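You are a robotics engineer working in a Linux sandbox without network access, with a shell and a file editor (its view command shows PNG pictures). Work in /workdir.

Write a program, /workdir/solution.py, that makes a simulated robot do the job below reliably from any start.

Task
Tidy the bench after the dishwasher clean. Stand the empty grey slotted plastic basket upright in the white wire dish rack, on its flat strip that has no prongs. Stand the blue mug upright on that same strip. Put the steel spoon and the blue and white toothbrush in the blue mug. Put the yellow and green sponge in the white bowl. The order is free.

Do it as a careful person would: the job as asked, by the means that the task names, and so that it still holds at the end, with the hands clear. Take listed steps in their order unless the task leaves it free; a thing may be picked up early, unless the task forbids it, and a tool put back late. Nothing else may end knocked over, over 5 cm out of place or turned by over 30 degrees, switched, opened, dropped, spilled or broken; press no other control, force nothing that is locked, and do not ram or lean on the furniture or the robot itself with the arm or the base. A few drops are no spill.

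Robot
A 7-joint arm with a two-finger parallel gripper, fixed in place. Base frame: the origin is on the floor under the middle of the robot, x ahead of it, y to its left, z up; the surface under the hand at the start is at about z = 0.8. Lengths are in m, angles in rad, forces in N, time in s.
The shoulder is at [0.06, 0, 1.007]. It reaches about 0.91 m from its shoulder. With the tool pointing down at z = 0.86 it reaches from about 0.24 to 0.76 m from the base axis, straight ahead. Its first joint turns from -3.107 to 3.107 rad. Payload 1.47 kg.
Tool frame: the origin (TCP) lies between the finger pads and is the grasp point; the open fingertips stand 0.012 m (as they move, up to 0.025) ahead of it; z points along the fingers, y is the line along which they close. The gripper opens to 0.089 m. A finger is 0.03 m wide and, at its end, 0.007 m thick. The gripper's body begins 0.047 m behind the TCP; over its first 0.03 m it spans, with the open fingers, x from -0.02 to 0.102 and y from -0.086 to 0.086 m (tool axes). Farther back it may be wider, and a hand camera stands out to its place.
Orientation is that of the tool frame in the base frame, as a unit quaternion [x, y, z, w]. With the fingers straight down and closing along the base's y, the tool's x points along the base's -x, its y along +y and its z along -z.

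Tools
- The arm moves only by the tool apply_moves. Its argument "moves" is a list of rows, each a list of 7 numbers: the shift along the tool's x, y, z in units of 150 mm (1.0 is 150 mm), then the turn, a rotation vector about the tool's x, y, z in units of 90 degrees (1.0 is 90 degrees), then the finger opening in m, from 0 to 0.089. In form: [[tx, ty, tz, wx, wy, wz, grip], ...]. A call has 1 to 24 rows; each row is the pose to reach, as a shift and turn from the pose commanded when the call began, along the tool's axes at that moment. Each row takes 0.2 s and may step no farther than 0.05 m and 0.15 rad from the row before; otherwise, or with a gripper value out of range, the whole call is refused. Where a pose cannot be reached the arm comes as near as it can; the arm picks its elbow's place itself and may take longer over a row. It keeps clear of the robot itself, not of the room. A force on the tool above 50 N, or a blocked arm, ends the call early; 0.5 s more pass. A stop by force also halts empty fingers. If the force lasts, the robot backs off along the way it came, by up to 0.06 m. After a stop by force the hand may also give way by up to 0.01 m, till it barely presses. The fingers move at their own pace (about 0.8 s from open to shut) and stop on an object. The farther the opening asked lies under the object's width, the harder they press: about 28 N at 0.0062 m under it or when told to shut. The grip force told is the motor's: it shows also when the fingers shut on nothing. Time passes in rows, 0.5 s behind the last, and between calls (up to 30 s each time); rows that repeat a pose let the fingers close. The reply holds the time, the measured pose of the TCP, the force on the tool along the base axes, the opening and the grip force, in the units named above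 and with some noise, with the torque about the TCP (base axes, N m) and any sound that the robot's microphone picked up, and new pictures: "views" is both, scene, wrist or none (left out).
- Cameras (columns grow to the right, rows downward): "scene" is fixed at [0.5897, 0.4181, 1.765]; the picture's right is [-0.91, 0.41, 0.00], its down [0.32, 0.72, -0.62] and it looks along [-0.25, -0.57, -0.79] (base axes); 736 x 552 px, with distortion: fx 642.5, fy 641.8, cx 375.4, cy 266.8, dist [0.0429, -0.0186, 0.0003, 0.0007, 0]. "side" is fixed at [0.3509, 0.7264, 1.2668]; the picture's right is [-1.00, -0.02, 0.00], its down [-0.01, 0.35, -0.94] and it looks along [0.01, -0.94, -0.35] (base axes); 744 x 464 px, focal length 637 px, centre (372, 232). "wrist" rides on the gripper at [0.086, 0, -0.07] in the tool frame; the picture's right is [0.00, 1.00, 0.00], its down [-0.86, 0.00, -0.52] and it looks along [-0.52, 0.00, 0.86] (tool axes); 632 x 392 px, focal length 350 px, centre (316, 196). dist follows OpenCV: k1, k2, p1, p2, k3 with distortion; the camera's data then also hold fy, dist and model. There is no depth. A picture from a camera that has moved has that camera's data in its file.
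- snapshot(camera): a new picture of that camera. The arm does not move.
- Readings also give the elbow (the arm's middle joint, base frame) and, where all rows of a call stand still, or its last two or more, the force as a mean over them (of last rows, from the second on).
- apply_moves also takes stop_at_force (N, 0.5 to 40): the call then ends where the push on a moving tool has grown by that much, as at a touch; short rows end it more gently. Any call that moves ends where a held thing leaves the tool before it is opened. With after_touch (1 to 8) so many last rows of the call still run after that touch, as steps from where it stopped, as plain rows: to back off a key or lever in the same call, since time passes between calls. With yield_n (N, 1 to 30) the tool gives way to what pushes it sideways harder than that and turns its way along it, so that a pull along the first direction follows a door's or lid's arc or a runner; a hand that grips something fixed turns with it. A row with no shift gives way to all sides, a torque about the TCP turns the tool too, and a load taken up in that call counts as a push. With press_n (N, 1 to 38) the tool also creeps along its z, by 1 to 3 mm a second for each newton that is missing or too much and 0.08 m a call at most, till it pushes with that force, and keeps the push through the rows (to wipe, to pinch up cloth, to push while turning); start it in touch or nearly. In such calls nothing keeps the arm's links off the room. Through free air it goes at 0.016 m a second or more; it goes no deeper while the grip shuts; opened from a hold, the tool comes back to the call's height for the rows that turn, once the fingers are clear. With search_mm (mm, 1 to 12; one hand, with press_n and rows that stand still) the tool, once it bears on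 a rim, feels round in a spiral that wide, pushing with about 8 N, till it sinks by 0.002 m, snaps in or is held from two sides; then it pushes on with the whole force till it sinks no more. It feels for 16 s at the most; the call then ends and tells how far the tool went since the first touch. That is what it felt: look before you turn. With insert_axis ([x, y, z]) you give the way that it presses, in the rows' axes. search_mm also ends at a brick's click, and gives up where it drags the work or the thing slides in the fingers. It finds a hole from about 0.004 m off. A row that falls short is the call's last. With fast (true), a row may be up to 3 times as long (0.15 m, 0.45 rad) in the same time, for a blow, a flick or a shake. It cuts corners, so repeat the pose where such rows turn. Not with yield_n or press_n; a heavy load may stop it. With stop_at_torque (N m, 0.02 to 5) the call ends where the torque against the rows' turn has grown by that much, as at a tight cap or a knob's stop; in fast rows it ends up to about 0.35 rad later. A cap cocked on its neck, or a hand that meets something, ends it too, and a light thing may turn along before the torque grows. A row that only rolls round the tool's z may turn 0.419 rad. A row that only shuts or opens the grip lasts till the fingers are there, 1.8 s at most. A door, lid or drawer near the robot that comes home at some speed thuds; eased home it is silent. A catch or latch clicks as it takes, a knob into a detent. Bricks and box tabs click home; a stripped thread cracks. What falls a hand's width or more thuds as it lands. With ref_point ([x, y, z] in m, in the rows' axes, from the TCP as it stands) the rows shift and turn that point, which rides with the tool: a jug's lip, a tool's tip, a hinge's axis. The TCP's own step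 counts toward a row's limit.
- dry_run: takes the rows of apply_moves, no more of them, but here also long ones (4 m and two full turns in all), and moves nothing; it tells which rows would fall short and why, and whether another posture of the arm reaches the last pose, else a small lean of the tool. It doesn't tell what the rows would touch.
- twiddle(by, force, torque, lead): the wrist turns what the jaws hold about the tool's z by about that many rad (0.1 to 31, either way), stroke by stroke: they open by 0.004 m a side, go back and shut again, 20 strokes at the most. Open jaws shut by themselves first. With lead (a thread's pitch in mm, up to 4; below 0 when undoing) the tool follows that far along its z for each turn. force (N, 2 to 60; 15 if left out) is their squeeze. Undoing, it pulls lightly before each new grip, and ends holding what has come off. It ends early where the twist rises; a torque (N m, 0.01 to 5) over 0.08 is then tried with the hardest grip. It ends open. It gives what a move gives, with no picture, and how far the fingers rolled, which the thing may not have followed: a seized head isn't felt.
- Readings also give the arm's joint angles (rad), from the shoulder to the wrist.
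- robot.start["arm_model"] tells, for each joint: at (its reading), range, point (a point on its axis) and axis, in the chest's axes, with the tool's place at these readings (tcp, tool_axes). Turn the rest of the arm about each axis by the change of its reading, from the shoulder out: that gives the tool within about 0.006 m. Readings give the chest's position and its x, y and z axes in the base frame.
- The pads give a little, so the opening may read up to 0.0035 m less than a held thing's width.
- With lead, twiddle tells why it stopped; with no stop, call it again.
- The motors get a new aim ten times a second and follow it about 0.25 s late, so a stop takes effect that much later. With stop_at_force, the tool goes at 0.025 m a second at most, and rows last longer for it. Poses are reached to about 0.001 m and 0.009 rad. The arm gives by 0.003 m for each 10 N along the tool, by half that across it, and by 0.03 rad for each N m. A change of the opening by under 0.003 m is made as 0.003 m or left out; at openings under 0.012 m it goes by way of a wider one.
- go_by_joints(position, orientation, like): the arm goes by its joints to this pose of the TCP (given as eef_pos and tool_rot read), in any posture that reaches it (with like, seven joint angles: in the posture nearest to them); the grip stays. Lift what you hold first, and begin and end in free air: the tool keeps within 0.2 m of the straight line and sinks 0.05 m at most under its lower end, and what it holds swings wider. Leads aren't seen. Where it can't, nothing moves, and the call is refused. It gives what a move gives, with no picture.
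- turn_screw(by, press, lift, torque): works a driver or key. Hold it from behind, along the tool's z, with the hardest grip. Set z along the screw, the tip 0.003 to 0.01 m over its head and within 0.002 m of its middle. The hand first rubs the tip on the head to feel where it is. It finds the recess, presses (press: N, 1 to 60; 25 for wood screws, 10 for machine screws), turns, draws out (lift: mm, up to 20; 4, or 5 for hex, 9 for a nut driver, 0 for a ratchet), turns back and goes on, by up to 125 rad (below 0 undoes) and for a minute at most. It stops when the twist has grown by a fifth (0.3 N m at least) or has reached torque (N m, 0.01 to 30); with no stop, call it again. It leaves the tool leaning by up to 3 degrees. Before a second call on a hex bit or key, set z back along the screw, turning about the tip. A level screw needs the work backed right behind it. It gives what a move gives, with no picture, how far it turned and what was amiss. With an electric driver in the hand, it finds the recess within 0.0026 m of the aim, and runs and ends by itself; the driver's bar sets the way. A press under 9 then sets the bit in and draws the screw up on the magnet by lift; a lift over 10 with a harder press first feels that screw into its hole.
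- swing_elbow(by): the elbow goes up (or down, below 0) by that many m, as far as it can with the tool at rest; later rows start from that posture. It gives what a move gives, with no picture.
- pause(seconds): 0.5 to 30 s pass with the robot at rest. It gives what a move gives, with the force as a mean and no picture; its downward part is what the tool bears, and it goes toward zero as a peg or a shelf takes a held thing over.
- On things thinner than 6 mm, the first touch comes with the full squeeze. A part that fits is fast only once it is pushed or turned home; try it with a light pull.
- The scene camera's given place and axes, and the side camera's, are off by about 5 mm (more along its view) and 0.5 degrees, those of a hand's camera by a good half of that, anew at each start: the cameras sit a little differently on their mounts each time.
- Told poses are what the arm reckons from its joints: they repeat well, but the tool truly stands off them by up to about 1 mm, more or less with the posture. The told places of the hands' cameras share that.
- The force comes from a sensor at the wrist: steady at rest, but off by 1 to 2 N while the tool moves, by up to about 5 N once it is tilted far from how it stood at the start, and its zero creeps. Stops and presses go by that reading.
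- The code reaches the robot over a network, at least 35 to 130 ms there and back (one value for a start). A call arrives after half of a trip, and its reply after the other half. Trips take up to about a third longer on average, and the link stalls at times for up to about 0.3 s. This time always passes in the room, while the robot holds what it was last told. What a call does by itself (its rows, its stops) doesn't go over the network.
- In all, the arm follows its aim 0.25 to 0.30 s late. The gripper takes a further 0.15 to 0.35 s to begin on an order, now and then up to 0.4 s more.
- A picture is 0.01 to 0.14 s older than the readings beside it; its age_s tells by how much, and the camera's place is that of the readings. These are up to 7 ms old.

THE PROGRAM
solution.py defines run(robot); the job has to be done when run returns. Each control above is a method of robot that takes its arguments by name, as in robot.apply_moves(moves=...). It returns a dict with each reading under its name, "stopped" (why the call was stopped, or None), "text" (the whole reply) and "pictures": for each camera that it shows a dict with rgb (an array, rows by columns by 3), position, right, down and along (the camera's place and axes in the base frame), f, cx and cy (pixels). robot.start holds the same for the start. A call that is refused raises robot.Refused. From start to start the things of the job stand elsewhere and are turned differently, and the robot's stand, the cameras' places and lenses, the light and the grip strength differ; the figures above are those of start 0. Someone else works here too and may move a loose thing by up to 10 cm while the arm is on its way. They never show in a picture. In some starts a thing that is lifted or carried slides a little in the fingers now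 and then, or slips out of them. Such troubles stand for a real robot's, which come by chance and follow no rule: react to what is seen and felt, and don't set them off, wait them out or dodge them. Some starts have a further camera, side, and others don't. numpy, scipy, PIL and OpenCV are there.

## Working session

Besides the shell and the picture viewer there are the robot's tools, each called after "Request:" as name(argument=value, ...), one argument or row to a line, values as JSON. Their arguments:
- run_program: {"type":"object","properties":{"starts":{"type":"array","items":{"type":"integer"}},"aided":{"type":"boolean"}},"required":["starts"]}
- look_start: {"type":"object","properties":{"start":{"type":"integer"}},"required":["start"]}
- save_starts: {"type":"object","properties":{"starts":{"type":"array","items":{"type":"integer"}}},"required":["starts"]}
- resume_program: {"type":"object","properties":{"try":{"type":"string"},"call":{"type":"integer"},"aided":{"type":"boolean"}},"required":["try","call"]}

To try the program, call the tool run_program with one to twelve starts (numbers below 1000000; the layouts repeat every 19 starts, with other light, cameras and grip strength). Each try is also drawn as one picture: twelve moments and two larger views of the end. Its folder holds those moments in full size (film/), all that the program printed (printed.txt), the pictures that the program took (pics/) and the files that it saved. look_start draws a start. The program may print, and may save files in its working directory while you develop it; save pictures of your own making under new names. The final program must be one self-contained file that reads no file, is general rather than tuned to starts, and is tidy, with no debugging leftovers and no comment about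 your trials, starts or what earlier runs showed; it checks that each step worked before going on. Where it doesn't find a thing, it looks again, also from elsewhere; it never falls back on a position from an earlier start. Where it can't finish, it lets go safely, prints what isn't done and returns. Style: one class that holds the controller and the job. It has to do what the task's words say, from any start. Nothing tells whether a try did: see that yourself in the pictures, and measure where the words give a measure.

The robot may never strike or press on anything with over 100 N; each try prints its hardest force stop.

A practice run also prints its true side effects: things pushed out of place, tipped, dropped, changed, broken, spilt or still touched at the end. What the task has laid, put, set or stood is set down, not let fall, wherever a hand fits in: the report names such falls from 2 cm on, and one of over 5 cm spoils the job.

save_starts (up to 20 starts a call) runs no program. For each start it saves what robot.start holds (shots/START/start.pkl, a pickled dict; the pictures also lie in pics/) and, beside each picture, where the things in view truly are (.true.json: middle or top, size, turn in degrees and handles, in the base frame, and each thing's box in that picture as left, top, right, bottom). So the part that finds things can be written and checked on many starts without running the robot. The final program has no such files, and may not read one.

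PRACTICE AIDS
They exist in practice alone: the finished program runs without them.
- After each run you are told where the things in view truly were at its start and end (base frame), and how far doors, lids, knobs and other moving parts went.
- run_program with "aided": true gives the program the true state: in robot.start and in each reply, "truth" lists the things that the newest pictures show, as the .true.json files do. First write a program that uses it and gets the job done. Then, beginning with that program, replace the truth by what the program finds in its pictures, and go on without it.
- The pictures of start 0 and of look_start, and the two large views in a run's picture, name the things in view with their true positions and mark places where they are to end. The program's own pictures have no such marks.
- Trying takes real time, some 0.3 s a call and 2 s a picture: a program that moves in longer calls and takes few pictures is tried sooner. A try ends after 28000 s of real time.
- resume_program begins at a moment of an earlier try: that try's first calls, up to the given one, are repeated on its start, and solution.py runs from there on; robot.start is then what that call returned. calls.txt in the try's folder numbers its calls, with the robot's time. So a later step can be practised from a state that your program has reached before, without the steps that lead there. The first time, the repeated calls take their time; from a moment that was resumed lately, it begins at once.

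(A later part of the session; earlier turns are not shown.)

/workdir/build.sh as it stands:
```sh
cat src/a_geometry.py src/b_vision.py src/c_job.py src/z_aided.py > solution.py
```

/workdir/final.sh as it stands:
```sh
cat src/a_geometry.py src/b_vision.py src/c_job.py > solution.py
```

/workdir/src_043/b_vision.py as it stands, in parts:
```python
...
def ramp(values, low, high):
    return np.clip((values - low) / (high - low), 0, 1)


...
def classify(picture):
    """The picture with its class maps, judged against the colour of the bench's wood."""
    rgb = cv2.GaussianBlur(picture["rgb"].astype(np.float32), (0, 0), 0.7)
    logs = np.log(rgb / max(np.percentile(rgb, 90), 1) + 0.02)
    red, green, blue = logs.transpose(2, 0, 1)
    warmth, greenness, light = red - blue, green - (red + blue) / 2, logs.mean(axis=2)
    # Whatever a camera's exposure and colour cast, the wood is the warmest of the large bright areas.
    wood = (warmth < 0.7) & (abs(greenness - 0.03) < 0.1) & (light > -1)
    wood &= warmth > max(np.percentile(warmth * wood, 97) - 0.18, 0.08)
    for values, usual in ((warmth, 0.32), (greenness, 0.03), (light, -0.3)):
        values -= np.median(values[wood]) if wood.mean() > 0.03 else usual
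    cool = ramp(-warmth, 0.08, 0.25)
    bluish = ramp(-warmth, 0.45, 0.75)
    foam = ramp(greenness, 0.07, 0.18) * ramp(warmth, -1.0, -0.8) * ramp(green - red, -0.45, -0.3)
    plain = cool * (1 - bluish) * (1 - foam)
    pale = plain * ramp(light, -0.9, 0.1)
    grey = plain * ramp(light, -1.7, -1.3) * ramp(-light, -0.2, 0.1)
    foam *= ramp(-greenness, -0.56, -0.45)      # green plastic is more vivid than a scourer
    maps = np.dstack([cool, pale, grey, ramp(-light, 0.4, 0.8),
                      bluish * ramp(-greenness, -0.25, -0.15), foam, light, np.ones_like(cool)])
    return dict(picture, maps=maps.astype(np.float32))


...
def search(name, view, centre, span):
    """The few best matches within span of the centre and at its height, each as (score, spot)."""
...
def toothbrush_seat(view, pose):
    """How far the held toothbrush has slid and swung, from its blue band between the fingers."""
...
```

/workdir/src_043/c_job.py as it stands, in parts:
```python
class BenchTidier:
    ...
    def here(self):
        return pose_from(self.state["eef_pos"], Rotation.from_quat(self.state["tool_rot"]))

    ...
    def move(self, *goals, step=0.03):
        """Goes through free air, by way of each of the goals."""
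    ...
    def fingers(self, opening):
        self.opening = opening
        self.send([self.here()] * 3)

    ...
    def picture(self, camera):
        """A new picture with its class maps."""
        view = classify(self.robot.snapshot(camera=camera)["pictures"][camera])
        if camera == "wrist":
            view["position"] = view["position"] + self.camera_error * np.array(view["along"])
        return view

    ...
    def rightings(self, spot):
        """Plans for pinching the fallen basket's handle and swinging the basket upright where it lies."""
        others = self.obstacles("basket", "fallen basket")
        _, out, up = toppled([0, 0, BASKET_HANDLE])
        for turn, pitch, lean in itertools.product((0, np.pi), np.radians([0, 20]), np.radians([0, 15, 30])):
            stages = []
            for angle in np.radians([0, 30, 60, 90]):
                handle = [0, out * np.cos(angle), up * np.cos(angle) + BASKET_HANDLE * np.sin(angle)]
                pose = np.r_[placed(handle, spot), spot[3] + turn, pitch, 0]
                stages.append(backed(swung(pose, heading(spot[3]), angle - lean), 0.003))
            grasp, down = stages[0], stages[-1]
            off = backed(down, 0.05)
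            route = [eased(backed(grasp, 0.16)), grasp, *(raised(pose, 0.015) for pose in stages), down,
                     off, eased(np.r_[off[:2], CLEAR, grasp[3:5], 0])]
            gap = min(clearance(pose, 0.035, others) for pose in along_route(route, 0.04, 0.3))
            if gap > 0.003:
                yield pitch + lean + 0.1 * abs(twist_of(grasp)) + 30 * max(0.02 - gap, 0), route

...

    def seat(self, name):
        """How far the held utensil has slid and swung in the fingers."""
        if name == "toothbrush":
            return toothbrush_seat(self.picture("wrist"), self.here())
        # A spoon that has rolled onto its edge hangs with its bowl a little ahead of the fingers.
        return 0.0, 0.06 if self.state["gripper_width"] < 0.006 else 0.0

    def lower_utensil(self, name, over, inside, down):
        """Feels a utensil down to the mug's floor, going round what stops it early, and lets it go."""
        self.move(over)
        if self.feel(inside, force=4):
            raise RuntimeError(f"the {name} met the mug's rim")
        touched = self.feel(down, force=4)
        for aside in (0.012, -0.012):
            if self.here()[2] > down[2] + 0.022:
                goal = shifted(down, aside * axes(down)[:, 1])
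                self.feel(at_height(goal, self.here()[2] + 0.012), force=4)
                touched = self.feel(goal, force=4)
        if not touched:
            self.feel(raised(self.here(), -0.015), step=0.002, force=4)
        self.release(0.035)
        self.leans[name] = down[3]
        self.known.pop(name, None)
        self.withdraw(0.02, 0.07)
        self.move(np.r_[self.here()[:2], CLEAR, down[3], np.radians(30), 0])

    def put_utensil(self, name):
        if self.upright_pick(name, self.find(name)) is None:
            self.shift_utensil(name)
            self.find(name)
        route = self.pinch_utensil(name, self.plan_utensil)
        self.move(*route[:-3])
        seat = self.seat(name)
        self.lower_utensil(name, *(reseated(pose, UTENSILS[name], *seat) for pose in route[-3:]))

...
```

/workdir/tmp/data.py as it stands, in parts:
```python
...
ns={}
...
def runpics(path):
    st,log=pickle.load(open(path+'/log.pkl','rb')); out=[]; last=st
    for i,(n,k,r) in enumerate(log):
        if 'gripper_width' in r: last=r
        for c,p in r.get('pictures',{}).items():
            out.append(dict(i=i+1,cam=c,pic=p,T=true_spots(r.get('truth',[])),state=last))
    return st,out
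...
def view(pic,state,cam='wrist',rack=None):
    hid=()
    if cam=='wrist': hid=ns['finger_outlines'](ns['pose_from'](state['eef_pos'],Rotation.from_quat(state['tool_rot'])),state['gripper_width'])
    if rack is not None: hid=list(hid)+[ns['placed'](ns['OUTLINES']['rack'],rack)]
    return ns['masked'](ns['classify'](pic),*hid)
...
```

```bash
cd /workdir && cat > tmp/floor.py <<'E'
import glob,re,os
for name in ('spoon','toothbrush'):
  print(name)
  for d in sorted(glob.glob('runs/0[234]*')):
    if not os.path.exists(d+'/debug.txt') or d<'runs/022': continue
    on=False
    for l in open(d+'/debug.txt'):
        if f'seat {name}' in l: on=True; out=[l.split(name)[1].split('true')[0].strip()]
        elif on and f'feel {name}' in l:
            m=re.search(r'(True|False) \[(.*?)\] \[(.*?)\]',l); z=float(m.group(2).split()[2]); out.append(f'{m.group(1)[0]}{z*1000:.0f}(f{m.group(3).split(",")[2].strip()})')
        elif on and ('release' in l or 'TROUBLE' in l):
            print(' ',d[5:].replace('_start',':'),*out[:1],*out[2:],'TROUBLE' if 'TROUBLE' in l else '',end=';'); on=False
  print()
E
python3 tmp/floor.py
cat > solution.py <<'E'
def run(robot):
    s = robot.start
    print(s['eef_pos'], s['gripper_width'], s['wrist_force'], s['stopped'])
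E
```

```text
spoon
  022:37 0mm 0deg F-0(f-0.7) T8(f-0.4) ;  022:58 0mm 6deg F-0(f-0.4) T10(f0.1) ;  022:65 0mm 0deg F-0(f-0.6) T8(f-0.9) ;  022:66 0mm 0deg F1(f-1.1) T12(f-1.0) ;  022:67 0mm 6deg F1(f-1.0) T14(f-0.3) ;  022:68 0mm 0deg F0(f-1.2) T7(f-0.6) ;  022:69 0mm 0deg F-0(f-0.3) T8(f-0.1) ;  022:70 0mm 0deg F0(f0.5) T12(f0.3) ;  022:72 0mm 0deg F1(f-1.2) T8(f-1.2) ;  022:73 0mm 0deg F0(f-0.3) T2(f0.3) ;  022:74 0mm 0deg F-1(f-0.6) T8(f-0.1) ;  022:75 0mm 0deg F-0(f-0.1) T9(f-0.3) ;  030:72 0mm 0deg F1(f-1.1) T8(f-1.6) ;  030:73 0mm 0deg F-1(f-0.9) T5(f-0.6) ;  030:76 0mm 0deg F0(f-2.2) T3(f-1.9) ;  030:77 0mm 0deg F-0(f2.4) T11(f2.5) ;  030:78 0mm 0deg F-0(f-0.6) T7(f-0.1) ;  030:79 0mm 0deg F0(f-0.2) T5(f-0.1) ;  030:80 0mm 0deg F0(f0.5) T8(f0.6) ;  030:81 0mm 0deg F0(f-0.5) T11(f-0.1) ;  030:82 0mm 0deg F-0(f0.3) T3(f0.5) ;  030:83 0mm 0deg F-0(f-0.3) T10(f0.0) ;  030:84 0mm 0deg F0(f-1.0) T9(f-1.0) ;  030:85 0mm 3deg F-0(f0.8) T13(f1.3) ;  036:1007 0mm 0deg F-0(f-1.9) T5(f-2.0) ;  036:1013 0mm 3deg F-0(f0.0) T8(f1.4) ;  036:1032 0mm 0deg F0(f-1.3) T4(f-0.9) ;  036:1046 0mm 0deg F0(f-0.6) T9(f-0.2) ;  036:1049 0mm 0deg F1(f0.1) T8(f1.2) ;  036:1051 0mm 0deg T8(f-2.8) ;  036:1060 0mm 0deg F-1(f0.4) T5(f1.1) ;  036:1066 0mm 3deg F-1(f0.3) T13(f1.0) ;  036:1068 0mm 0deg F0(f0.5) T9(f0.9) ;  036:1073 0mm 0deg F-0(f-0.6) T4(f-0.5) ;  036:92 0mm 0deg T12(f-0.1) ;  036:94 0mm 3deg F1(f-0.4) T15(f0.4) ;  037:100 0mm 3deg F0(f0.0) T6(f-0.5) ;  037:101 0mm 3deg F0(f-0.5) T8(f-0.3) ;  037:102 0mm 0deg F0(f0.7) T7(f1.1) ;  037:103 0mm 3deg F-0(f-0.9) F0(f-1.4) ;  037:104 0mm 0deg F1(f-0.1) T8(f0.0) ;  037:105 0mm 0deg F1(f1.1) T15(f1.1) ;  037:106 0mm 0deg F-0(f-0.1) T4(f0.6) ;  037:1060 0mm 0deg F0(f1.1) T5(f0.5) ;  037:107 0mm 0deg F-0(f-0.1) T6(f0.3) ;  037:108 0mm 0deg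 F-0(f-1.3) T4(f-1.0) ;  037:98 0mm 0deg F-0(f1.0) T13(f0.8) ;  037:99 0mm 0deg F0(f-2.5) T12(f-2.0) ;  041:11 0mm 3deg F-0(f0.4) T14(f1.1) ;  041:2 0mm 0deg F1(f-2.1) T7(f-1.6) ;  041:5 0mm 0deg F0(f-0.8) T8(f0.5) ;  042:14 0mm 0deg F-0(f-1.9) T10(f-1.3) ;  042:5 0mm 0deg F1(f-0.5) T12(f0.0) ;  042:9 0mm 0deg F0(f-0.3) T6(f-0.2) ;
toothbrush
  022:37 2mm 3deg F1(f1.1) T9(f1.0) ;  022:58 2mm 4deg F1(f1.2) T4(f0.9) ;  022:65 0mm 3deg F1(f-0.2) T8(f-0.2) ;  022:66 0mm 3deg F-1(f0.3) T15(f0.1) ;  022:67 2mm 4deg T4(f-0.8) ;  022:68 12mm 4deg F-0(f-1.1) F1(f0.7) ;  022:69 8mm 5deg F0(f-0.3) T12(f-0.3) ;  022:70 2mm 5deg F0(f1.5) T10(f1.2) ;  022:72 2mm 4deg F0(f-0.6) T8(f-0.8) ;  022:73 12mm 21deg F1(f2.8) T3(f1.0) ;  022:74 0mm 3deg F1(f0.8) T11(f1.4) ;  022:75 0mm 3deg F0(f0.9) T13(f2.0) ;  030:72 2mm 4deg F-0(f-1.3) T10(f0.2) ;  030:73 0mm 4deg F1(f-0.1) T3(f0.4) ;  030:76 8mm 5deg F0(f-2.0) T2(f-1.2) ;  030:77 2mm 3deg T6(f3.0) ;  030:78 12mm 22deg F2(f2.2) T2(f-0.5) ;  030:79 4mm 3deg F-0(f0.1) T8(f0.7) ;  030:80 0mm 22deg F1(f1.3) T13(f0.3) ;  030:81 8mm 5deg F0(f-0.4) T12(f-0.5) ;  030:82 8mm 4deg F-0(f0.4) T4(f2.0) ;  030:83 -2mm 4deg F0(f-0.1) T12(f1.5) ;  030:84 -2mm 4deg F-0(f0.0) T12(f0.2) ;  030:85 -2mm 4deg T3(f0.9) ;  036:1007 2mm 9deg F-0(f-1.7) T6(f-0.5) ;  036:1013 2mm 3deg F1(f0.9) T9(f2.4) ;  036:1032 8mm 3deg F1(f-0.7) T5(f0.8) ;  036:1046 -2mm 3deg F0(f-0.5) T10(f0.8) ;  036:1049 0mm 3deg F0(f3.2) T13(f2.0) ;  036:1051 2mm 4deg F-0(f-2.6) T5(f-1.5) ;  036:1060 0mm 3deg F0(f1.9) T7(f2.0) ;  036:1066 6mm 3deg F2(f3.8) T13(f1.5) ;  036:1068 0mm 3deg F1(f1.6) T7(f1.5) ;  036:1073 4mm 3deg F0(f0.1) T10(f-0.3) ;  036:92 4mm 4deg F-0(f0.6) T6(f0.6) ;  036:94 0mm 3deg F-1(f0.2) T12(f1.4) ;  037:100 8mm 21deg T5(f0.1) ;  037:101 0mm 4deg F1(f0.7) T8(f0.7) ;  037:102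 0mm 3deg F-0(f1.3) T8(f1.9) ;  037:103 2mm 3deg F0(f0.4) T6(f-0.8) ;  037:104 2mm 4deg F-1(f0.8) T10(f0.3) ;  037:105 -2mm 3deg T64(f0.4) F0(f0.3) T59(f0.3) F1(f0.1) T22(f0.4) ;  037:106 0mm 3deg F-1(f-0.1) T8(f0.7) ;  037:1060 4mm 5deg F-0(f1.1) T5(f1.6) ;  037:107 6mm 4deg F-0(f0.3) T5(f1.4) ;  037:108 26mm 27deg F1(f-0.7) F1(f1.3) ;  037:98 0mm 3deg T7(f0.9) ;  037:99 -2mm 3deg T11(f-2.4) ;  041:11 4mm 4deg F-1(f1.2) T10(f0.9) ;  041:2 4mm 4deg F1(f-1.0) T8(f-1.1) ;  041:5 2mm 3deg T8(f-0.4) ;  042:14 -2mm 3deg F1(f-0.8) T12(f-0.7) ;  042:5 4mm 4deg T6(f-0.1) ;  042:9 4mm 4deg F1(f0.6) T4(f0.8) ;
```

Request:
resume_program(
  try="043_start115",
  call=132,
)

```text
start 115: the program ran to its end; ended at 290 s after 0 calls; force stops 0; side effects: soda spoon is still touched; picture: runs/045_start115/film.png
truly, at the start (base frame, m): cutlery basket middle [0.587, 0.302, 0.891], turned -50.0 degrees; drainer top [0.761, -0.044, 0.824], turned -45.0 degrees; used mug middle [0.22, 0.321, 0.847], turned -85.0 degrees; spoon middle [0.52, 0.144, 0.809], turned 41.0 degrees; toothbrush middle [0.386, 0.184, 0.808], turned -44.0 degrees; sponge middle [0.534, 0.523, 0.816]; used cereal bowl middle [0.726, 0.466, 0.834], turned -45.0 degrees
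truly, at the end (base frame, m): cutlery basket middle [0.789, -0.075, 0.915], turned -135.0 degrees; drainer top [0.761, -0.044, 0.824], turned -45.0 degrees; used mug middle [0.678, 0.049, 0.871], turned -19.0 degrees; spoon middle [0.501, 0.312, 0.81], turned 152.0 degrees; toothbrush middle [0.386, 0.184, 0.808], turned -44.0 degrees; sponge middle [0.722, 0.463, 0.842]; used cereal bowl middle [0.726, 0.466, 0.834], turned -45.0 degrees; left bench drawer middle [0.43, 0.335, 0.674], slid to 0.0 (shut 0.0, open 0.42); measuring cup middle [0.365, 0.588, 0.828], turned -80.0 degrees; dish rack middle [0.82, 0.014, 0.863], turned -45.0 degrees; vinegar bottle middle [0.756, 0.615, 0.916], turned -45.0 degrees; spray bottle middle [0.862, 0.524, 0.935], turned -45.0 degrees; funnel middle [0.947, 0.396, 0.862], turned 45.0 degrees; dishwasher salt tub middle [0.657, 0.7, 0.852], turned -45.0 degrees; dishwasher salt lid middle [0.657, 0.7, 0.902], turned -45.0 degrees; spray bottle trigger middle [0.837, 0.55, 1.025], turned to -0.0 degrees (shut 0.0, open 20.0)
truly, parts that move: kitchen scale tare button slides from 0 (shut) to 2 (open) mm: -0 at the start, -0 to -0 on the way, -0 at the end; spray bottle trigger turns from 0 (shut) to 20 (open) degrees: -0 at the start, -0 to -0 on the way, -0 at the end; left bench drawer slides from 0 (shut) to 420 (open) mm: 0 at the start, 0 to 0 on the way, 0 at the end; right bench drawer slides from 0 (shut) to 420 (open) mm: 0 at the start, 0 to 0 on the way, 0 at the end
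[0.5427, 0.2896, 0.8248] 0.0117 [-0.5, 0.0, 0.7] None
```

Request:
resume_program(
  try="043_start115",
  call=138,
)

```text
start 115: the program ran to its end; ended at 306 s after 0 calls; force stops 0; side effects: none; picture: runs/046_start115/film.png
truly, at the start (base frame, m): cutlery basket middle [0.587, 0.302, 0.891], turned -50.0 degrees; drainer top [0.761, -0.044, 0.824], turned -45.0 degrees; used mug middle [0.22, 0.321, 0.847], turned -85.0 degrees; spoon middle [0.52, 0.144, 0.809], turned 41.0 degrees; toothbrush middle [0.386, 0.184, 0.808], turned -44.0 degrees; sponge middle [0.534, 0.523, 0.816]; used cereal bowl middle [0.726, 0.466, 0.834], turned -45.0 degrees
truly, at the end (base frame, m): cutlery basket middle [0.792, -0.078, 0.915], turned -135.0 degrees; used mug middle [0.678, 0.049, 0.871], turned -19.0 degrees; spoon middle [0.688, 0.027, 0.914], turned -43.0 degrees; toothbrush middle [0.386, 0.184, 0.808], turned -44.0 degrees; sponge middle [0.722, 0.463, 0.842]; used cereal bowl middle [0.726, 0.466, 0.834], turned -45.0 degrees; dish rack middle [0.82, 0.014, 0.863], turned -45.0 degrees; kitchen scale tare button middle [1.039, 0.113, 0.819], slid to -0.0 (shut 0.0, open 0.002); right bench drawer middle [0.886, -0.121, 0.674], slid to 0.0 (shut 0.0, open 0.42)
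truly, parts that move: kitchen scale tare button slides from 0 (shut) to 2 (open) mm: -0 at the start, -0 to -0 on the way, -0 at the end; right bench drawer slides from 0 (shut) to 420 (open) mm: 0 at the start, 0 to 0 on the way, 0 at the end
[0.664, 0.0506, 0.9717] 0.0351 [-0.8, 0.1, 1.0] None
```

```bash
cd /workdir && sh final.sh
```

```text
(no output)
```

```bash
cd /workdir && cat > tmp/casts.py <<'E'
import sys,glob,json,os,re; sys.path.insert(0,'/workdir/tmp')
import numpy as np, cv2
def load(p):
    d=json.load(open(p[:-4]+'.json')); d['rgb']=cv2.imread(p)[:,:,::-1].copy(); return d
def feats(rgb):
    rgb=cv2.GaussianBlur(rgb.astype(np.float32),(0,0),.7)
    logs=np.log(rgb/max(np.percentile(rgb,90),1)+.02); r,g,b=logs.transpose(2,0,1)
    return r-b,g-(r+b)/2,logs.mean(2)
def loose(p):
    w,g,l=feats(load(p)['rgb']); m=l>-1
    m&=w>np.percentile(w[m],95)-.15
    return np.median(w[m]),np.median(g[m]),np.median(l[m]),m.mean()
if __name__=='__main__':
    dirs={}
    for d in glob.glob('shots/*')+sorted(glob.glob('runs/*_start*')):
        if os.path.exists(d+'/pics/000_scene.png'): dirs[int(re.search(r'(\d+)$',d).group(1))]=d
    print(len(dirs))
    for cam in ('scene','side','wrist'):
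        R=[]
        for s,d in dirs.items():
            p=f'{d}/pics/000_{cam}.png'
            if os.path.exists(p): R.append((*loose(p),s))
        R=np.array(R); np.set_printoptions(precision=2,suppress=True,linewidth=150)
        print(cam,len(R),'warm',np.percentile(R[:,0],[0,2,10,50,90,98,100]),'green',np.percentile(R[:,1],[0,2,10,50,90,98,100]),'share',np.percentile(R[:,3],[0,10,50,100]))
        o=np.argsort(R[:,0]); print(R[np.r_[o[:5],o[-5:]]])
    print(json.load(open('runs/043_start114/pics/007_wrist.json')))
    for run in ('runs/043_start114','runs/043_start115'):
        print(run,np.array([loose(p) for p in sorted(glob.glob(run+'/pics/*wrist.png'))[:26]]).T)
E
python3 tmp/casts.py
```

```text
201
scene 201 warm [0.17 0.21 0.25 0.32 0.4  0.44 0.52] green [-0.    0.01  0.02  0.04  0.05  0.06  0.07] share [0.19 0.24 0.3  0.45]
[[   0.17    0.03   -0.25    0.35 1073.  ]
 [   0.19    0.04   -0.37    0.21 1060.  ]
 [   0.2     0.02   -0.23    0.36 1041.  ]
 [   0.2     0.04   -0.23    0.35   28.  ]
 [   0.21    0.05   -0.41    0.26 1072.  ]
 [   0.44    0.03   -0.33    0.34   16.  ]
 [   0.44    0.05   -0.38    0.26 1062.  ]
 [   0.45    0.02   -0.38    0.32 1063.  ]
 [   0.46    0.03   -0.32    0.36   73.  ]
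 [   0.52    0.03   -0.3     0.29 1065.  ]]
side 201 warm [0.13 0.2  0.26 0.33 0.4  0.46 0.48] green [0.   0.01 0.02 0.04 0.05 0.06 0.08] share [0.09 0.14 0.19 0.28]
[[   0.13    0.04   -0.34    0.22   53.  ]
 [   0.13    0.04   -0.32    0.21   92.  ]
 [   0.15    0.08   -0.22    0.24   61.  ]
 [   0.17    0.04   -0.22    0.24   70.  ]
 [   0.2     0.03   -0.32    0.15 1053.  ]
 [   0.46    0.01   -0.22    0.22   34.  ]
 [   0.46    0.01   -0.31    0.12 1028.  ]
 [   0.47    0.06   -0.31    0.18   57.  ]
 [   0.48    0.04   -0.35    0.2  1043.  ]
 [   0.48    0.05   -0.25    0.17 1062.  ]]
wrist 201 warm [-0.09  0.22  0.26  0.33  0.4   0.43  0.5 ] green [0.   0.01 0.02 0.04 0.05 0.06 0.08] share [0.28 0.33 0.48 0.61]
[[  -0.09    0.08   -0.14    0.49  114.  ]
 [   0.18    0.02   -0.22    0.59 1049.  ]
 [   0.19    0.05   -0.21    0.54 1032.  ]
 [   0.21    0.04   -0.23    0.51  101.  ]
 [   0.22    0.04   -0.28    0.61 1045.  ]
 [   0.43    0.04   -0.25    0.32 1065.  ]
 [   0.44    0.02   -0.21    0.41   86.  ]
 [   0.44    0.02   -0.36    0.58   34.  ]
 [   0.47    0.     -0.33    0.59    5.  ]
 [   0.5     0.03   -0.27    0.35   39.  ]]
{'position': [0.4725, -0.5556, 1.2058], 'right': [-0.8009, -0.5989, -0.0019], 'down': [-0.5983, 0.8002, -0.0424], 'along': [0.0269, -0.0328, -0.9991], 'f': 349.9, 'cx': 316.0, 'cy': 196.0, 'age_s': 0.109}
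runs/043_start114 [[-0.09 -0.07 -0.08 -0.08 -0.1  -0.07 -0.1  -0.11 -0.11 -0.1  -0.09 -0.08 -0.08 -0.08 -0.1  -0.07 -0.1  -0.11 -0.11 -0.1  -0.09 -0.08 -0.08 -0.08
  -0.08 -0.1 ]
 [ 0.08  0.08  0.08  0.08  0.08  0.08  0.08  0.08  0.08  0.08  0.08  0.07  0.08  0.08  0.08  0.08  0.08  0.08  0.08  0.08  0.08  0.08  0.08  0.08
   0.08  0.08]
 [-0.14 -0.3  -0.29 -0.32 -0.21 -0.26 -0.24 -0.13 -0.16 -0.08 -0.23 -0.29 -0.29 -0.31 -0.21 -0.26 -0.23 -0.12 -0.16 -0.09 -0.21 -0.37 -0.37 -0.36
  -0.3  -0.21]
 [ 0.49  0.52  0.53  0.52  0.37  0.42  0.23  0.37  0.31  0.28  0.3   0.53  0.52  0.52  0.38  0.42  0.24  0.38  0.3   0.27  0.31  0.52  0.52  0.51
   0.52  0.37]]
runs/043_start115 [[ 0.27  0.28  0.27  0.26  0.26  0.25  0.26  0.27  0.27  0.27  0.24  0.22  0.23  0.27  0.27  0.27  0.27  0.27  0.26  0.28  0.27  0.27  0.27  0.26
   0.29  0.29]
 [ 0.04  0.04  0.04  0.04  0.04  0.04  0.04  0.04  0.04  0.04  0.04  0.03  0.03  0.04  0.04  0.04  0.04  0.04  0.04  0.04  0.04  0.04  0.04  0.04
   0.04  0.04]
 [-0.17 -0.2  -0.33 -0.23 -0.23 -0.27 -0.31 -0.31 -0.27 -0.31 -0.22 -0.19 -0.26 -0.3  -0.21 -0.25 -0.19 -0.19 -0.23 -0.34 -0.23 -0.23 -0.22 -0.14
  -0.2  -0.23]
 [ 0.47  0.28  0.54  0.63  0.63  0.61  0.52  0.49  0.42  0.49  0.27  0.39  0.46  0.45  0.5   0.59  0.62  0.64  0.71  0.48  0.59  0.58  0.5   0.58
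   0.75  0.77]]
```

```bash
cd /workdir && python3 - <<'E'
p='src/b_vision.py'; s=open(p).read()
old=s[s.index("    wood = (warmth < 0.7)"):s.index("    cool = ramp(-warmth")]
new='''    lit = (abs(greenness - 0.04) < 0.16) & (light > -1)
    warmest = np.percentile(np.where(lit, warmth, -1), 96)
    wood = lit & (abs(warmth - warmest) < 0.18)
    for values in (warmth, greenness, light):
        values -= np.median(values[wood]) if wood.any() else 0
'''
open(p,'w').write(s.replace(old,new))
E
cat > tmp/woodcmp.py <<'E'
import sys,glob,os; sys.path.insert(0,'/workdir/tmp')
from casts import *
def old(w,g,l):
    m=(w<.7)&(abs(g-.03)<.1)&(l>-1); m&=w>max(np.percentile(w*m,97)-.18,.08)
    return [np.median(v[m]) if m.mean()>.03 else u for v,u in ((w,.32),(g,.03),(l,-.3))]+[m.mean()]
def new(w,g,l):
    lit=(abs(g-.04)<.16)&(l>-1); top=np.percentile(np.where(lit,w,-1),96); m=lit&(abs(w-top)<.18)
    return [np.median(v[m]) if m.any() else 0 for v in (w,g,l)]+[m.mean()]
R=[];P=[]
for p in sorted(glob.glob('runs/043_*/pics/*.png')+glob.glob('runs/037_*/pics/*.png')+glob.glob('runs/036_*/pics/*.png')+glob.glob('shots/*/pics/*.png')):
    if 'start114' in p or not os.path.exists(p[:-4]+'.json'): continue
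    f=feats(cv2.imread(p)[:,:,::-1]); R.append(old(*f)+new(*f)); P.append(p)
R=np.array(R); D=np.abs(R[:,:3]-R[:,4:7]); np.set_printoptions(precision=3,suppress=True,linewidth=150)
print(len(R),np.percentile(D,[50,95,99,100],axis=0),'min share',R[:,7].min())
for i in np.argsort(-(D[:,0]+D[:,2]/3))[:8]: print(P[i],R[i])
E
timeout 560 python3 tmp/woodcmp.py
```

```text
2037 [[0.    0.    0.001]
 [0.002 0.    0.008]
 [0.007 0.001 0.023]
 [0.022 0.003 0.155]] min share 0.06482901704985791
runs/036_start1049/pics/203_wrist.png [ 0.167  0.012 -0.4    0.539  0.15   0.009 -0.245  0.749]
runs/036_start1049/pics/201_wrist.png [ 0.165  0.014 -0.275  0.445  0.143  0.01  -0.181  0.604]
runs/036_start1049/pics/180_wrist.png [ 0.167  0.014 -0.406  0.516  0.156  0.011 -0.283  0.695]
runs/036_start1049/pics/178_wrist.png [ 0.169  0.014 -0.32   0.416  0.156  0.011 -0.226  0.58 ]
runs/036_start1049/pics/083_wrist.png [ 0.177  0.016 -0.303  0.478  0.168  0.015 -0.221  0.563]
runs/036_start1032/pics/042_wrist.png [ 0.166  0.046 -0.234  0.487  0.157  0.045 -0.163  0.562]
runs/036_start1032/pics/046_wrist.png [ 0.175  0.045 -0.374  0.359  0.163  0.043 -0.319  0.433]
runs/036_start1032/pics/048_wrist.png [ 0.171  0.044 -0.4    0.381  0.162  0.042 -0.348  0.452]
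```

```bash
cd /workdir && cat > tmp/casttest.py <<'E'
import sys,glob,collections; sys.path.insert(0,'/workdir/tmp')
from data import *
from casts import load
def loc(n,v,c,z):
    return ns['best_of'](ns['refine'](n,v,s) for _,s in ns['search'](n,v,np.r_[c[:2],z],0.13))
def centre(p,z=.8):
    a=np.array(p['along']); return np.array(p['position'])+a*(z-p['position'][2])/a[2]
print('114')
T={'rack':[.49,-.57],'basket':[.529,-.202],'mug':[.338,.13],'spoon':[.369,-.266],'toothbrush':[.309,-.174],'sponge':[.558,-.043],'bowl':[.718,-.065]}
for n,t in T.items():
    ps=[load(p) for p in sorted(glob.glob('runs/043_start114/pics/*wrist.png'))[1:]]
    p=min(ps,key=lambda p:np.linalg.norm(centre(p)[:2]-t))
    s,spot=loc(n,ns['classify'](p),np.array(t),.8); print(' ',n,f'{s:.2f} (sure {ns["SURE"][n]}) err {np.linalg.norm(spot[:2]-t)*1000:.0f}mm')
casts={'none':(0,0,0),'blue':(-.3,0,.12),'warm':(.12,-.05,-.33),'green':(-.08,.04,-.08),'pink':(.04,-.06,.04)}
R=collections.defaultdict(list)
for d in sorted(glob.glob('runs/037_*'))[:8]:
    st,pics=runpics(d); seen=set()
    for q in pics:
        if q['cam']!='wrist' or abs(q['state']['eef_pos'][2]-1.1)>.004: continue
        for n,t in q['T'].items():
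            key=(n,round(t[2],2))
            if key in seen or np.linalg.norm(centre(q['pic'],t[2])[:2]-t[:2])>.06: continue
            if n in('spoon','toothbrush') and np.linalg.norm(t[:2]-q['T'].get('mug',t+1)[:2])<.06: continue
            seen.add(key)
            for c,g in casts.items():
                pic=dict(q['pic'],rgb=np.clip(q['pic']['rgb']*np.exp(g),0,255).astype(np.uint8))
                v=view(pic,q['state']); s,spot=ns['refine'](n,v,t.copy())
                R[n,c].append(s)
for n in T: print(n,ns['SURE'][n],len(R[n,'none']),*[f'{c} {min(R[n,c]):.2f}/{np.median(R[n,c]):.2f}' for c in casts if R[n,c]])
E
timeout 570 python3 tmp/casttest.py
```

```text
114
  rack 1.16 (sure 0.65) err 2mm
  basket 1.00 (sure 0.66) err 1mm
  mug 0.93 (sure 0.62) err 0mm
  spoon 0.75 (sure 0.66) err 4mm
  toothbrush 1.03 (sure 0.72) err 4mm
  sponge 1.00 (sure 0.6) err 2mm
  bowl 0.88 (sure 0.52) err 3mm
rack 0.65 8 none 1.12/1.18 blue 1.12/1.18 warm 1.12/1.18 green 1.12/1.18 pink 1.12/1.18
basket 0.66 15 none 0.75/0.90 blue 0.76/0.90 warm 0.74/0.89 green 0.75/0.90 pink 0.75/0.90
mug 0.62 13 none 0.99/1.07 blue 0.98/1.07 warm 0.99/1.07 green 0.99/1.08 pink 0.99/1.08
spoon 0.66 6 none 0.93/0.95 blue 0.87/0.90 warm 0.92/0.95 green 0.93/0.95 pink 0.92/0.95
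toothbrush 0.72 4 none 0.96/1.03 blue 0.90/1.03 warm 0.97/1.03 green 0.96/1.03 pink 0.95/1.03
sponge 0.6 16 none 0.91/1.00 blue 0.91/1.00 warm 0.91/1.00 green 0.91/1.00 pink 0.91/0.99
bowl 0.52 8 none 0.96/0.97 blue 0.96/0.97 warm 0.95/0.97 green 0.96/0.97 pink 0.96/0.97
```

```bash
cd /workdir && python3 - <<'E'
p='src/c_job.py'; s=open(p).read()
old=s[s.index("    def seat(self, name):"):s.index("    def lower_utensil")]
new='''    def seat(self, name, pinched):
        """How far the held utensil has slid and swung since the fingers pinched it at this width."""
        if name == "toothbrush":
            return toothbrush_seat(self.picture("wrist"), self.here())
        # A spoon that swings brings the wide end of its handle between the fingers.
        if self.state["gripper_width"] > pinched + 0.00015:
            raise RuntimeError("the spoon has swung in the fingers")
        # A spoon that has rolled onto its edge hangs with its bowl a little ahead of the fingers.
        return 0.0, 0.06 if self.state["gripper_width"] < 0.006 else 0.0

'''
s=s.replace(old,new)
s=s.replace('''        self.move(*route[:-3])
        seat = self.seat(name)
''','''        pinched = self.state["gripper_width"]
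        self.move(*route[:-3])
        seat = self.seat(name, pinched)
''')
s=s.replace('''        for turn, pitch, lean in itertools.product((0, np.pi), np.radians([0, 20]), np.radians([0, 15, 30])):
''','''        for turn, pitch, lean in itertools.product(
                (0, np.pi), np.radians([0, 20]), np.radians([0, 15, 30])):
''')
s=s.replace('''"""Plans for pinching the fallen basket's handle and swinging the basket upright where it lies."""''','''"""Plans for pinching the fallen basket's handle and swinging it upright where it lies."""''')
open(p,'w').write(s)
p='src/z_aided.py'; s=open(p).read()
s=s.replace('''    def seat(self, name):
        r = super().seat(name)
''','''    def seat(self, name, pinched):
        if name == 'spoon': self.robot.snapshot(camera='wrist')
        r = super().seat(name, pinched)
''')
open(p,'w').write(s)
E
sh build.sh && python3 -c "import solution"
```

```text
(no output)
```

Request:
run_program(
  starts=[114,115],
  aided=true,
)

```text
start 114: the program ran to its end; ended at 580 s after 329 calls; force stops 0; side effects: none; picture: runs/047_start114/film.png
truly, at the start (base frame, m): cutlery basket middle [0.529, -0.202, 0.891], turned -95.0 degrees; drainer top [0.407, -0.57, 0.824], turned -90.0 degrees; used mug middle [0.349, 0.114, 0.847], turned -55.0 degrees; spoon middle [0.369, -0.266, 0.809], turned -4.0 degrees; toothbrush middle [0.309, -0.174, 0.808], turned -27.0 degrees; sponge middle [0.558, -0.043, 0.816]; used cereal bowl middle [0.718, -0.065, 0.834], turned 175.0 degrees; measuring cup middle [0.574, 0.157, 0.828], turned -125.0 degrees
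truly, at the end (base frame, m): cutlery basket middle [0.409, -0.611, 0.915], turned 180.0 degrees; used mug middle [0.416, -0.442, 0.871], turned -65.0 degrees; spoon middle [0.474, -0.308, 0.873], turned 78.0 degrees; toothbrush middle [0.408, -0.446, 0.912], turned -99.0 degrees; sponge middle [0.714, -0.062, 0.841]; used cereal bowl middle [0.718, -0.065, 0.834], turned 175.0 degrees; measuring cup middle [0.574, 0.157, 0.828], turned -125.0 degrees; lid middle [0.87, -0.1, 1.027], turned -90.0 degrees; mug middle [0.83, -0.15, 1.427], turned -140.0 degrees
truly, parts that move: kitchen scale tare button slides from 0 (shut) to 2 (open) mm: -0 at the start, -0 to -0 on the way, -0 at the end; spray bottle trigger turns from 0 (shut) to 20 (open) degrees: -0 at the start, -0 to -0 on the way, -0 at the end; left bench drawer slides from 0 (shut) to 420 (open) mm: 0 at the start, 0 to 0 on the way, 0 at the end; right bench drawer slides from 0 (shut) to 420 (open) mm: 0 at the start, 0 to 0 on the way, 0 at the end

start 115: the program ran to its end; ended at 364 s after 180 calls; force stops 0; side effects: none; picture: runs/047_start115/film.png
truly, at the start (base frame, m): cutlery basket middle [0.587, 0.302, 0.891], turned -50.0 degrees; drainer top [0.761, -0.044, 0.824], turned -45.0 degrees; used mug middle [0.22, 0.321, 0.847], turned -85.0 degrees; spoon middle [0.52, 0.144, 0.809], turned 41.0 degrees; toothbrush middle [0.386, 0.184, 0.808], turned -44.0 degrees; sponge middle [0.534, 0.523, 0.816]; used cereal bowl middle [0.726, 0.466, 0.834], turned -45.0 degrees
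truly, at the end (base frame, m): cutlery basket middle [0.789, -0.078, 0.915], turned -136.0 degrees; drainer top [0.761, -0.044, 0.824], turned -45.0 degrees; used mug middle [0.674, 0.05, 0.871], turned -28.0 degrees; spoon middle [0.669, 0.035, 0.907], turned 123.0 degrees; toothbrush middle [0.663, 0.052, 0.92], turned -44.0 degrees; sponge middle [0.721, 0.463, 0.842]; used cereal bowl middle [0.726, 0.466, 0.834], turned -45.0 degrees
truly, parts that move: kitchen scale tare button slides from 0 (shut) to 2 (open) mm: -0 at the start, -0 to -0 on the way, -0 at the end; spray bottle trigger turns from 0 (shut) to 20 (open) degrees: -0 at the start, -0 to -0 on the way, -0 at the end; left bench drawer slides from 0 (shut) to 420 (open) mm: 0 at the start, 0 to 0 on the way, 0 at the end; right bench drawer slides from 0 (shut) to 420 (open) mm: 0 at the start, 0 to 0 on the way, 0 at the end
```

```bash
cd /workdir && sh final.sh && for d in runs/047_*; do echo $d; grep -E 'TROUBLE|Not done|grip|seat|match spoon' $d/debug.txt | cut -c1-150; done
```

```text
runs/047_start114
[18 t=46] grip basket 0.0095 27.7
[21 t=55] TROUBLE the basket slipped from the fingers | None [ 0.408 -0.608  1.036 -1.578  0.258  0.001]
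[43 t=92] grip basket 0.0095 27.8
[70 t=143] grip mug 0.0082 27.7
[99 t=204] grip sponge 0.0449 8.4
[117 t=229] match spoon 0.7 0.73 [ 0.363 -0.292  0.8    6.21 ] err 26mm -0deg z=1.10
[120 t=232] match spoon 0.13 0.70 [ 0.37  -0.266  0.8    6.294] err 2mm 5deg z=1.10
[124 t=241] match spoon 0.13 0.96 [ 0.372 -0.265  0.8    6.215] err 4mm 0deg z=0.95
[126 t=244] match spoon 0.13 0.96 [ 0.374 -0.266  0.8    6.229] err 6mm 1deg z=0.87
[129 t=251] grip spoon 0.0109 28.1
[131 t=257] TROUBLE the spoon slipped from the fingers | None [ 0.49  -0.164  1.031 -1.191  1.396 -0.046]
[142 t=273] match spoon 0.13 0.95 [ 0.561 -0.07   0.8    3.696] err 4mm 1deg z=1.10
[145 t=275] match spoon 0.13 0.94 [ 0.56  -0.071  0.8    3.701] err 3mm 1deg z=1.10
[148 t=280] match spoon 0.13 0.95 [ 0.555 -0.075  0.8    3.72 ] err 6mm 2deg z=0.95
[150 t=284] match spoon 0.13 0.92 [ 0.555 -0.076  0.8    3.71 ] err 6mm 2deg z=0.88
[153 t=290] grip spoon 0.0112 27.8
[155 t=294] TROUBLE the spoon slipped from the fingers | None [ 0.542  0.047  0.917  0.843  0.622 -0.003]
[167 t=313] match spoon 0.13 0.87 [0.556 0.005 0.8   3.822] err 3mm -3deg z=1.10
[170 t=315] match spoon 0.13 0.88 [0.556 0.005 0.8   3.822] err 3mm -3deg z=1.10
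[173 t=320] match spoon 0.13 0.90 [0.551 0.002 0.8   3.855] err 5mm -1deg z=0.94
[175 t=324] match spoon 0.13 0.85 [0.552 0.    0.8   3.822] err 5mm -3deg z=0.87
[178 t=330] grip spoon 0.0109 28.2
[181 t=339] TROUBLE the spoon slipped from the fingers | None [ 0.467 -0.343  1.096  0.176  1.395 -0.001]
[191 t=353] match spoon 0.13 0.42 [ 0.387 -0.213  0.8    5.813] err 129mm -105deg z=1.10
[192 t=353] match spoon 0.7 0.68 [ 0.952 -0.496  0.8    1.495] err 514mm 8deg z=1.10
[193 t=353] match spoon 0.7 0.75 [0.43  0.353 0.8   2.958] err 662mm 91deg z=1.10
[197 t=360] match spoon 0.13 0.46 [0.46  0.324 0.8   0.093] err 633mm -73deg z=1.10
[201 t=367] match spoon 0.3 0.45 [ 0.384 -0.207  0.8    5.85 ] err 135mm -103deg z=1.16
[204 t=372] match spoon 0.3 0.46 [0.715 0.317 0.8   0.079] err 670mm -73deg z=1.16
[208 t=380] match spoon 0.3 0.43 [ 0.226 -0.335  0.8    1.654] err 249mm 17deg z=1.16
[213 t=389] match spoon 0.3 0.43 [0.652 0.329 0.8   3.033] err 661mm 96deg z=1.16
[217 t=396] match spoon 0.3 0.46 [ 0.325 -0.178  0.8    2.659] err 198mm 74deg z=1.16
[221 t=400] match spoon 0.3 0.42 [ 0.345 -0.184  0.8    2.584] err 179mm 70deg z=1.16
[225 t=406] match spoon 0.3 0.43 [ 0.324 -0.181  0.8    2.664] err 197mm 75deg z=1.16
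[229 t=413] match spoon 0.3 0.38 [0.22  0.088 0.8   1.659] err 471mm 17deg z=1.16
[244 t=438] grip toothbrush 0.0105 28.3
[247 t=446] seat toothbrush 2mm 4deg true (array([-0.03 , -0.   ,  0.017]), 81) 0.0105
[283 t=504] match spoon 0.13 0.41 [ 0.479 -0.294  0.8    1.252] err 15mm -6deg z=1.10
[284 t=504] match spoon 0.7 0.68 [ 0.953 -0.493  0.8    1.495] err 513mm 8deg z=1.10
[285 t=504] match spoon 0.7 0.74 [0.43  0.353 0.8   2.958] err 662mm 91deg z=1.10
[289 t=511] match spoon 0.13 0.48 [0.41  0.325 0.8   3.037] err 636mm 96deg z=1.10
[293 t=518] match spoon 0.3 0.38 [ 0.827 -0.018  0.8    1.322] err 457mm -2deg z=1.16
[297 t=522] match spoon 0.3 0.45 [0.717 0.317 0.8   0.075] err 671mm -74deg z=1.16
[301 t=529] match spoon 0.3 0.44 [ 0.226 -0.334  0.8    1.65 ] err 249mm 17deg z=1.16
[306 t=538] match spoon 0.3 0.47 [0.346 0.532 0.8   1.561] err 850mm 11deg z=1.16
[310 t=544] match spoon 0.3 0.38 [ 0.226 -0.064  0.8    1.636] err 348mm 16deg z=1.16
[314 t=549] match spoon 0.3 0.37 [0.354 0.316 0.8   3.168] err 635mm 104deg z=1.16
[318 t=556] match spoon 0.3 0.40 [ 0.222 -0.213  0.8    1.654] err 269mm 17deg z=1.16
[322 t=565] match spoon 0.3 0.40 [0.221 0.162 0.8   1.659] err 534mm 17deg z=1.16
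Not done: the spoon in the mug (the spoon is nowhere to be seen).
runs/047_start115
[24 t=79] grip basket 0.0096 27.8
[52 t=139] grip mug 0.0072 27.7
[80 t=195] grip sponge 0.0447 8.6
[97 t=221] match spoon 0.7 0.80 [0.492 0.137 0.8   0.71 ] err 29mm -0deg z=1.10
[100 t=224] match spoon 0.13 0.95 [0.52  0.144 0.8   0.757] err 1mm 2deg z=1.10
[104 t=233] match spoon 0.13 0.98 [0.523 0.15  0.8   0.724] err 7mm 0deg z=0.94
[106 t=237] match spoon 0.13 0.97 [0.524 0.15  0.8   0.715] err 7mm -0deg z=0.88
[109 t=244] grip spoon 0.0108 27.9
[112 t=253] seat spoon 0mm 0deg true (array([-0.033, -0.001,  0.016]), 81) 0.0108
[138 t=298] grip toothbrush 0.0105 28.7
[141 t=306] seat toothbrush 0mm 3deg true (array([-0.029,  0.   ,  0.016]), 80) 0.0105
```

```bash
cd /workdir && python3 - <<'E'
import pickle,cv2,numpy as np
st,log=pickle.load(open('runs/047_start114/log.pkl','rb'))
ims=[]
for i in (182,191,283):
    for k in range(i-1,i+2):
        r=log[k][2]
        if r.get('pictures'):
            p=list(r['pictures'].values())[0]; ims.append(cv2.resize(p['rgb'][:,:,::-1],(632,392)))
            print(k+1,[t for t in r['truth'] if t['name']=='spoon']); break
ims.append(ims[0]*0)
cv2.imwrite('tmp/s.png',np.vstack([np.hstack(ims[:2]),np.hstack(ims[2:4])]))
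for k in range(177,182): print(k+1,log[k][0],len(log[k][1].get('moves',[])),{a:log[k][2].get(a) for a in ('eef_pos','gripper_width','stopped','sound')})
E
grep -h "TROUBLE the spoon slipped" runs/0[234]*/debug.txt | sed -E 's/.*\| //' | awk '{print}' | cut -c1-110 | tail -32
```

```text
182 [{'name': 'spoon', 'centre': [0.474, -0.308, 0.873], 'size': [0.189, 0.039, 0.018], 'yaw': 78.0, 'tilt': 53, 'foot_top_z': [0.79, 0.956], 'handles': [[0.47, -0.324, 0.894]]}]
191 [{'name': 'spoon', 'centre': [0.474, -0.308, 0.873], 'size': [0.189, 0.039, 0.018], 'yaw': 78.0, 'tilt': 53, 'foot_top_z': [0.79, 0.956], 'handles': [[0.47, -0.324, 0.894]]}]
283 [{'name': 'spoon', 'centre': [0.474, -0.308, 0.873], 'size': [0.189, 0.039, 0.018], 'yaw': 78.0, 'tilt': 53, 'foot_top_z': [0.79, 0.956], 'handles': [[0.47, -0.324, 0.894]]}]
178 apply_moves 3 {'eef_pos': [0.5819, 0.0283, 0.8251], 'gripper_width': 0.0109, 'stopped': None, 'sound': None}
179 apply_moves 24 {'eef_pos': [0.5248, -0.185, 1.0879], 'gripper_width': 0.0027, 'stopped': None, 'sound': None}
180 apply_moves 10 {'eef_pos': [0.4674, -0.343, 1.0965], 'gripper_width': 0.0, 'stopped': 'stopped in row 7: the held thing left the tool; the commanded pose is now the measured one', 'sound': None}
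181 pause 0 {'eef_pos': [0.4673, -0.3429, 1.0965], 'gripper_width': 0.0, 'stopped': None, 'sound': None}
182 snapshot 0 {'eef_pos': None, 'gripper_width': None, 'stopped': None, 'sound': None}
stopped in row 9: the held thing left the tool; the commanded pose is now the measured one [ 0.482 -0.336  1.0
stopped in row 1: the held thing left the tool; the commanded pose is now the measured one [ 0.482  0.308  1.0
stopped in row 5: the held thing left the tool; the commanded pose is now the measured one [ 0.371 -0.228  0.8
stopped in row 10: the held thing left the tool; the commanded pose is now the measured one [ 0.425 -0.16   0.
stopped in row 6: the held thing left the tool; the commanded pose is now the measured one [ 0.424 -0.134  0.8
stopped in row 7: the held thing left the tool; the commanded pose is now the measured one [ 0.431  0.216  0.8
stopped in row 4: the held thing left the tool; the commanded pose is now the measured one [ 0.532  0.268  1.0
stopped in row 7: the held thing left the tool; the commanded pose is now the measured one [ 0.368 -0.327  0.8
stopped in row 5: the held thing left the tool; the commanded pose is now the measured one [ 0.508 -0.2    1.0
None [ 0.355 -0.292  0.861 -2.938  0.142 -0.004]
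None [ 0.468 -0.356  1.095 -1.392  1.394 -0.026]
None [ 0.393  0.274  0.906 -1.345  0.533 -0.003]
None [ 0.388  0.241  0.877 -1.578  0.279  0.002]
None [ 0.368 -0.288  0.868 -2.8    0.195  0.001]
None [ 0.542  0.288  1.086 -0.332  1.4    0.001]
None [ 0.422  0.215  0.9   -1.779  0.481  0.003]
None [ 0.525  0.213  1.087 -0.443  1.398  0.003]
None [ 0.49  -0.164  1.031 -1.191  1.396 -0.046]
None [ 0.542  0.047  0.917  0.843  0.622 -0.003]
None [ 0.467 -0.343  1.096  0.176  1.395 -0.001]
```

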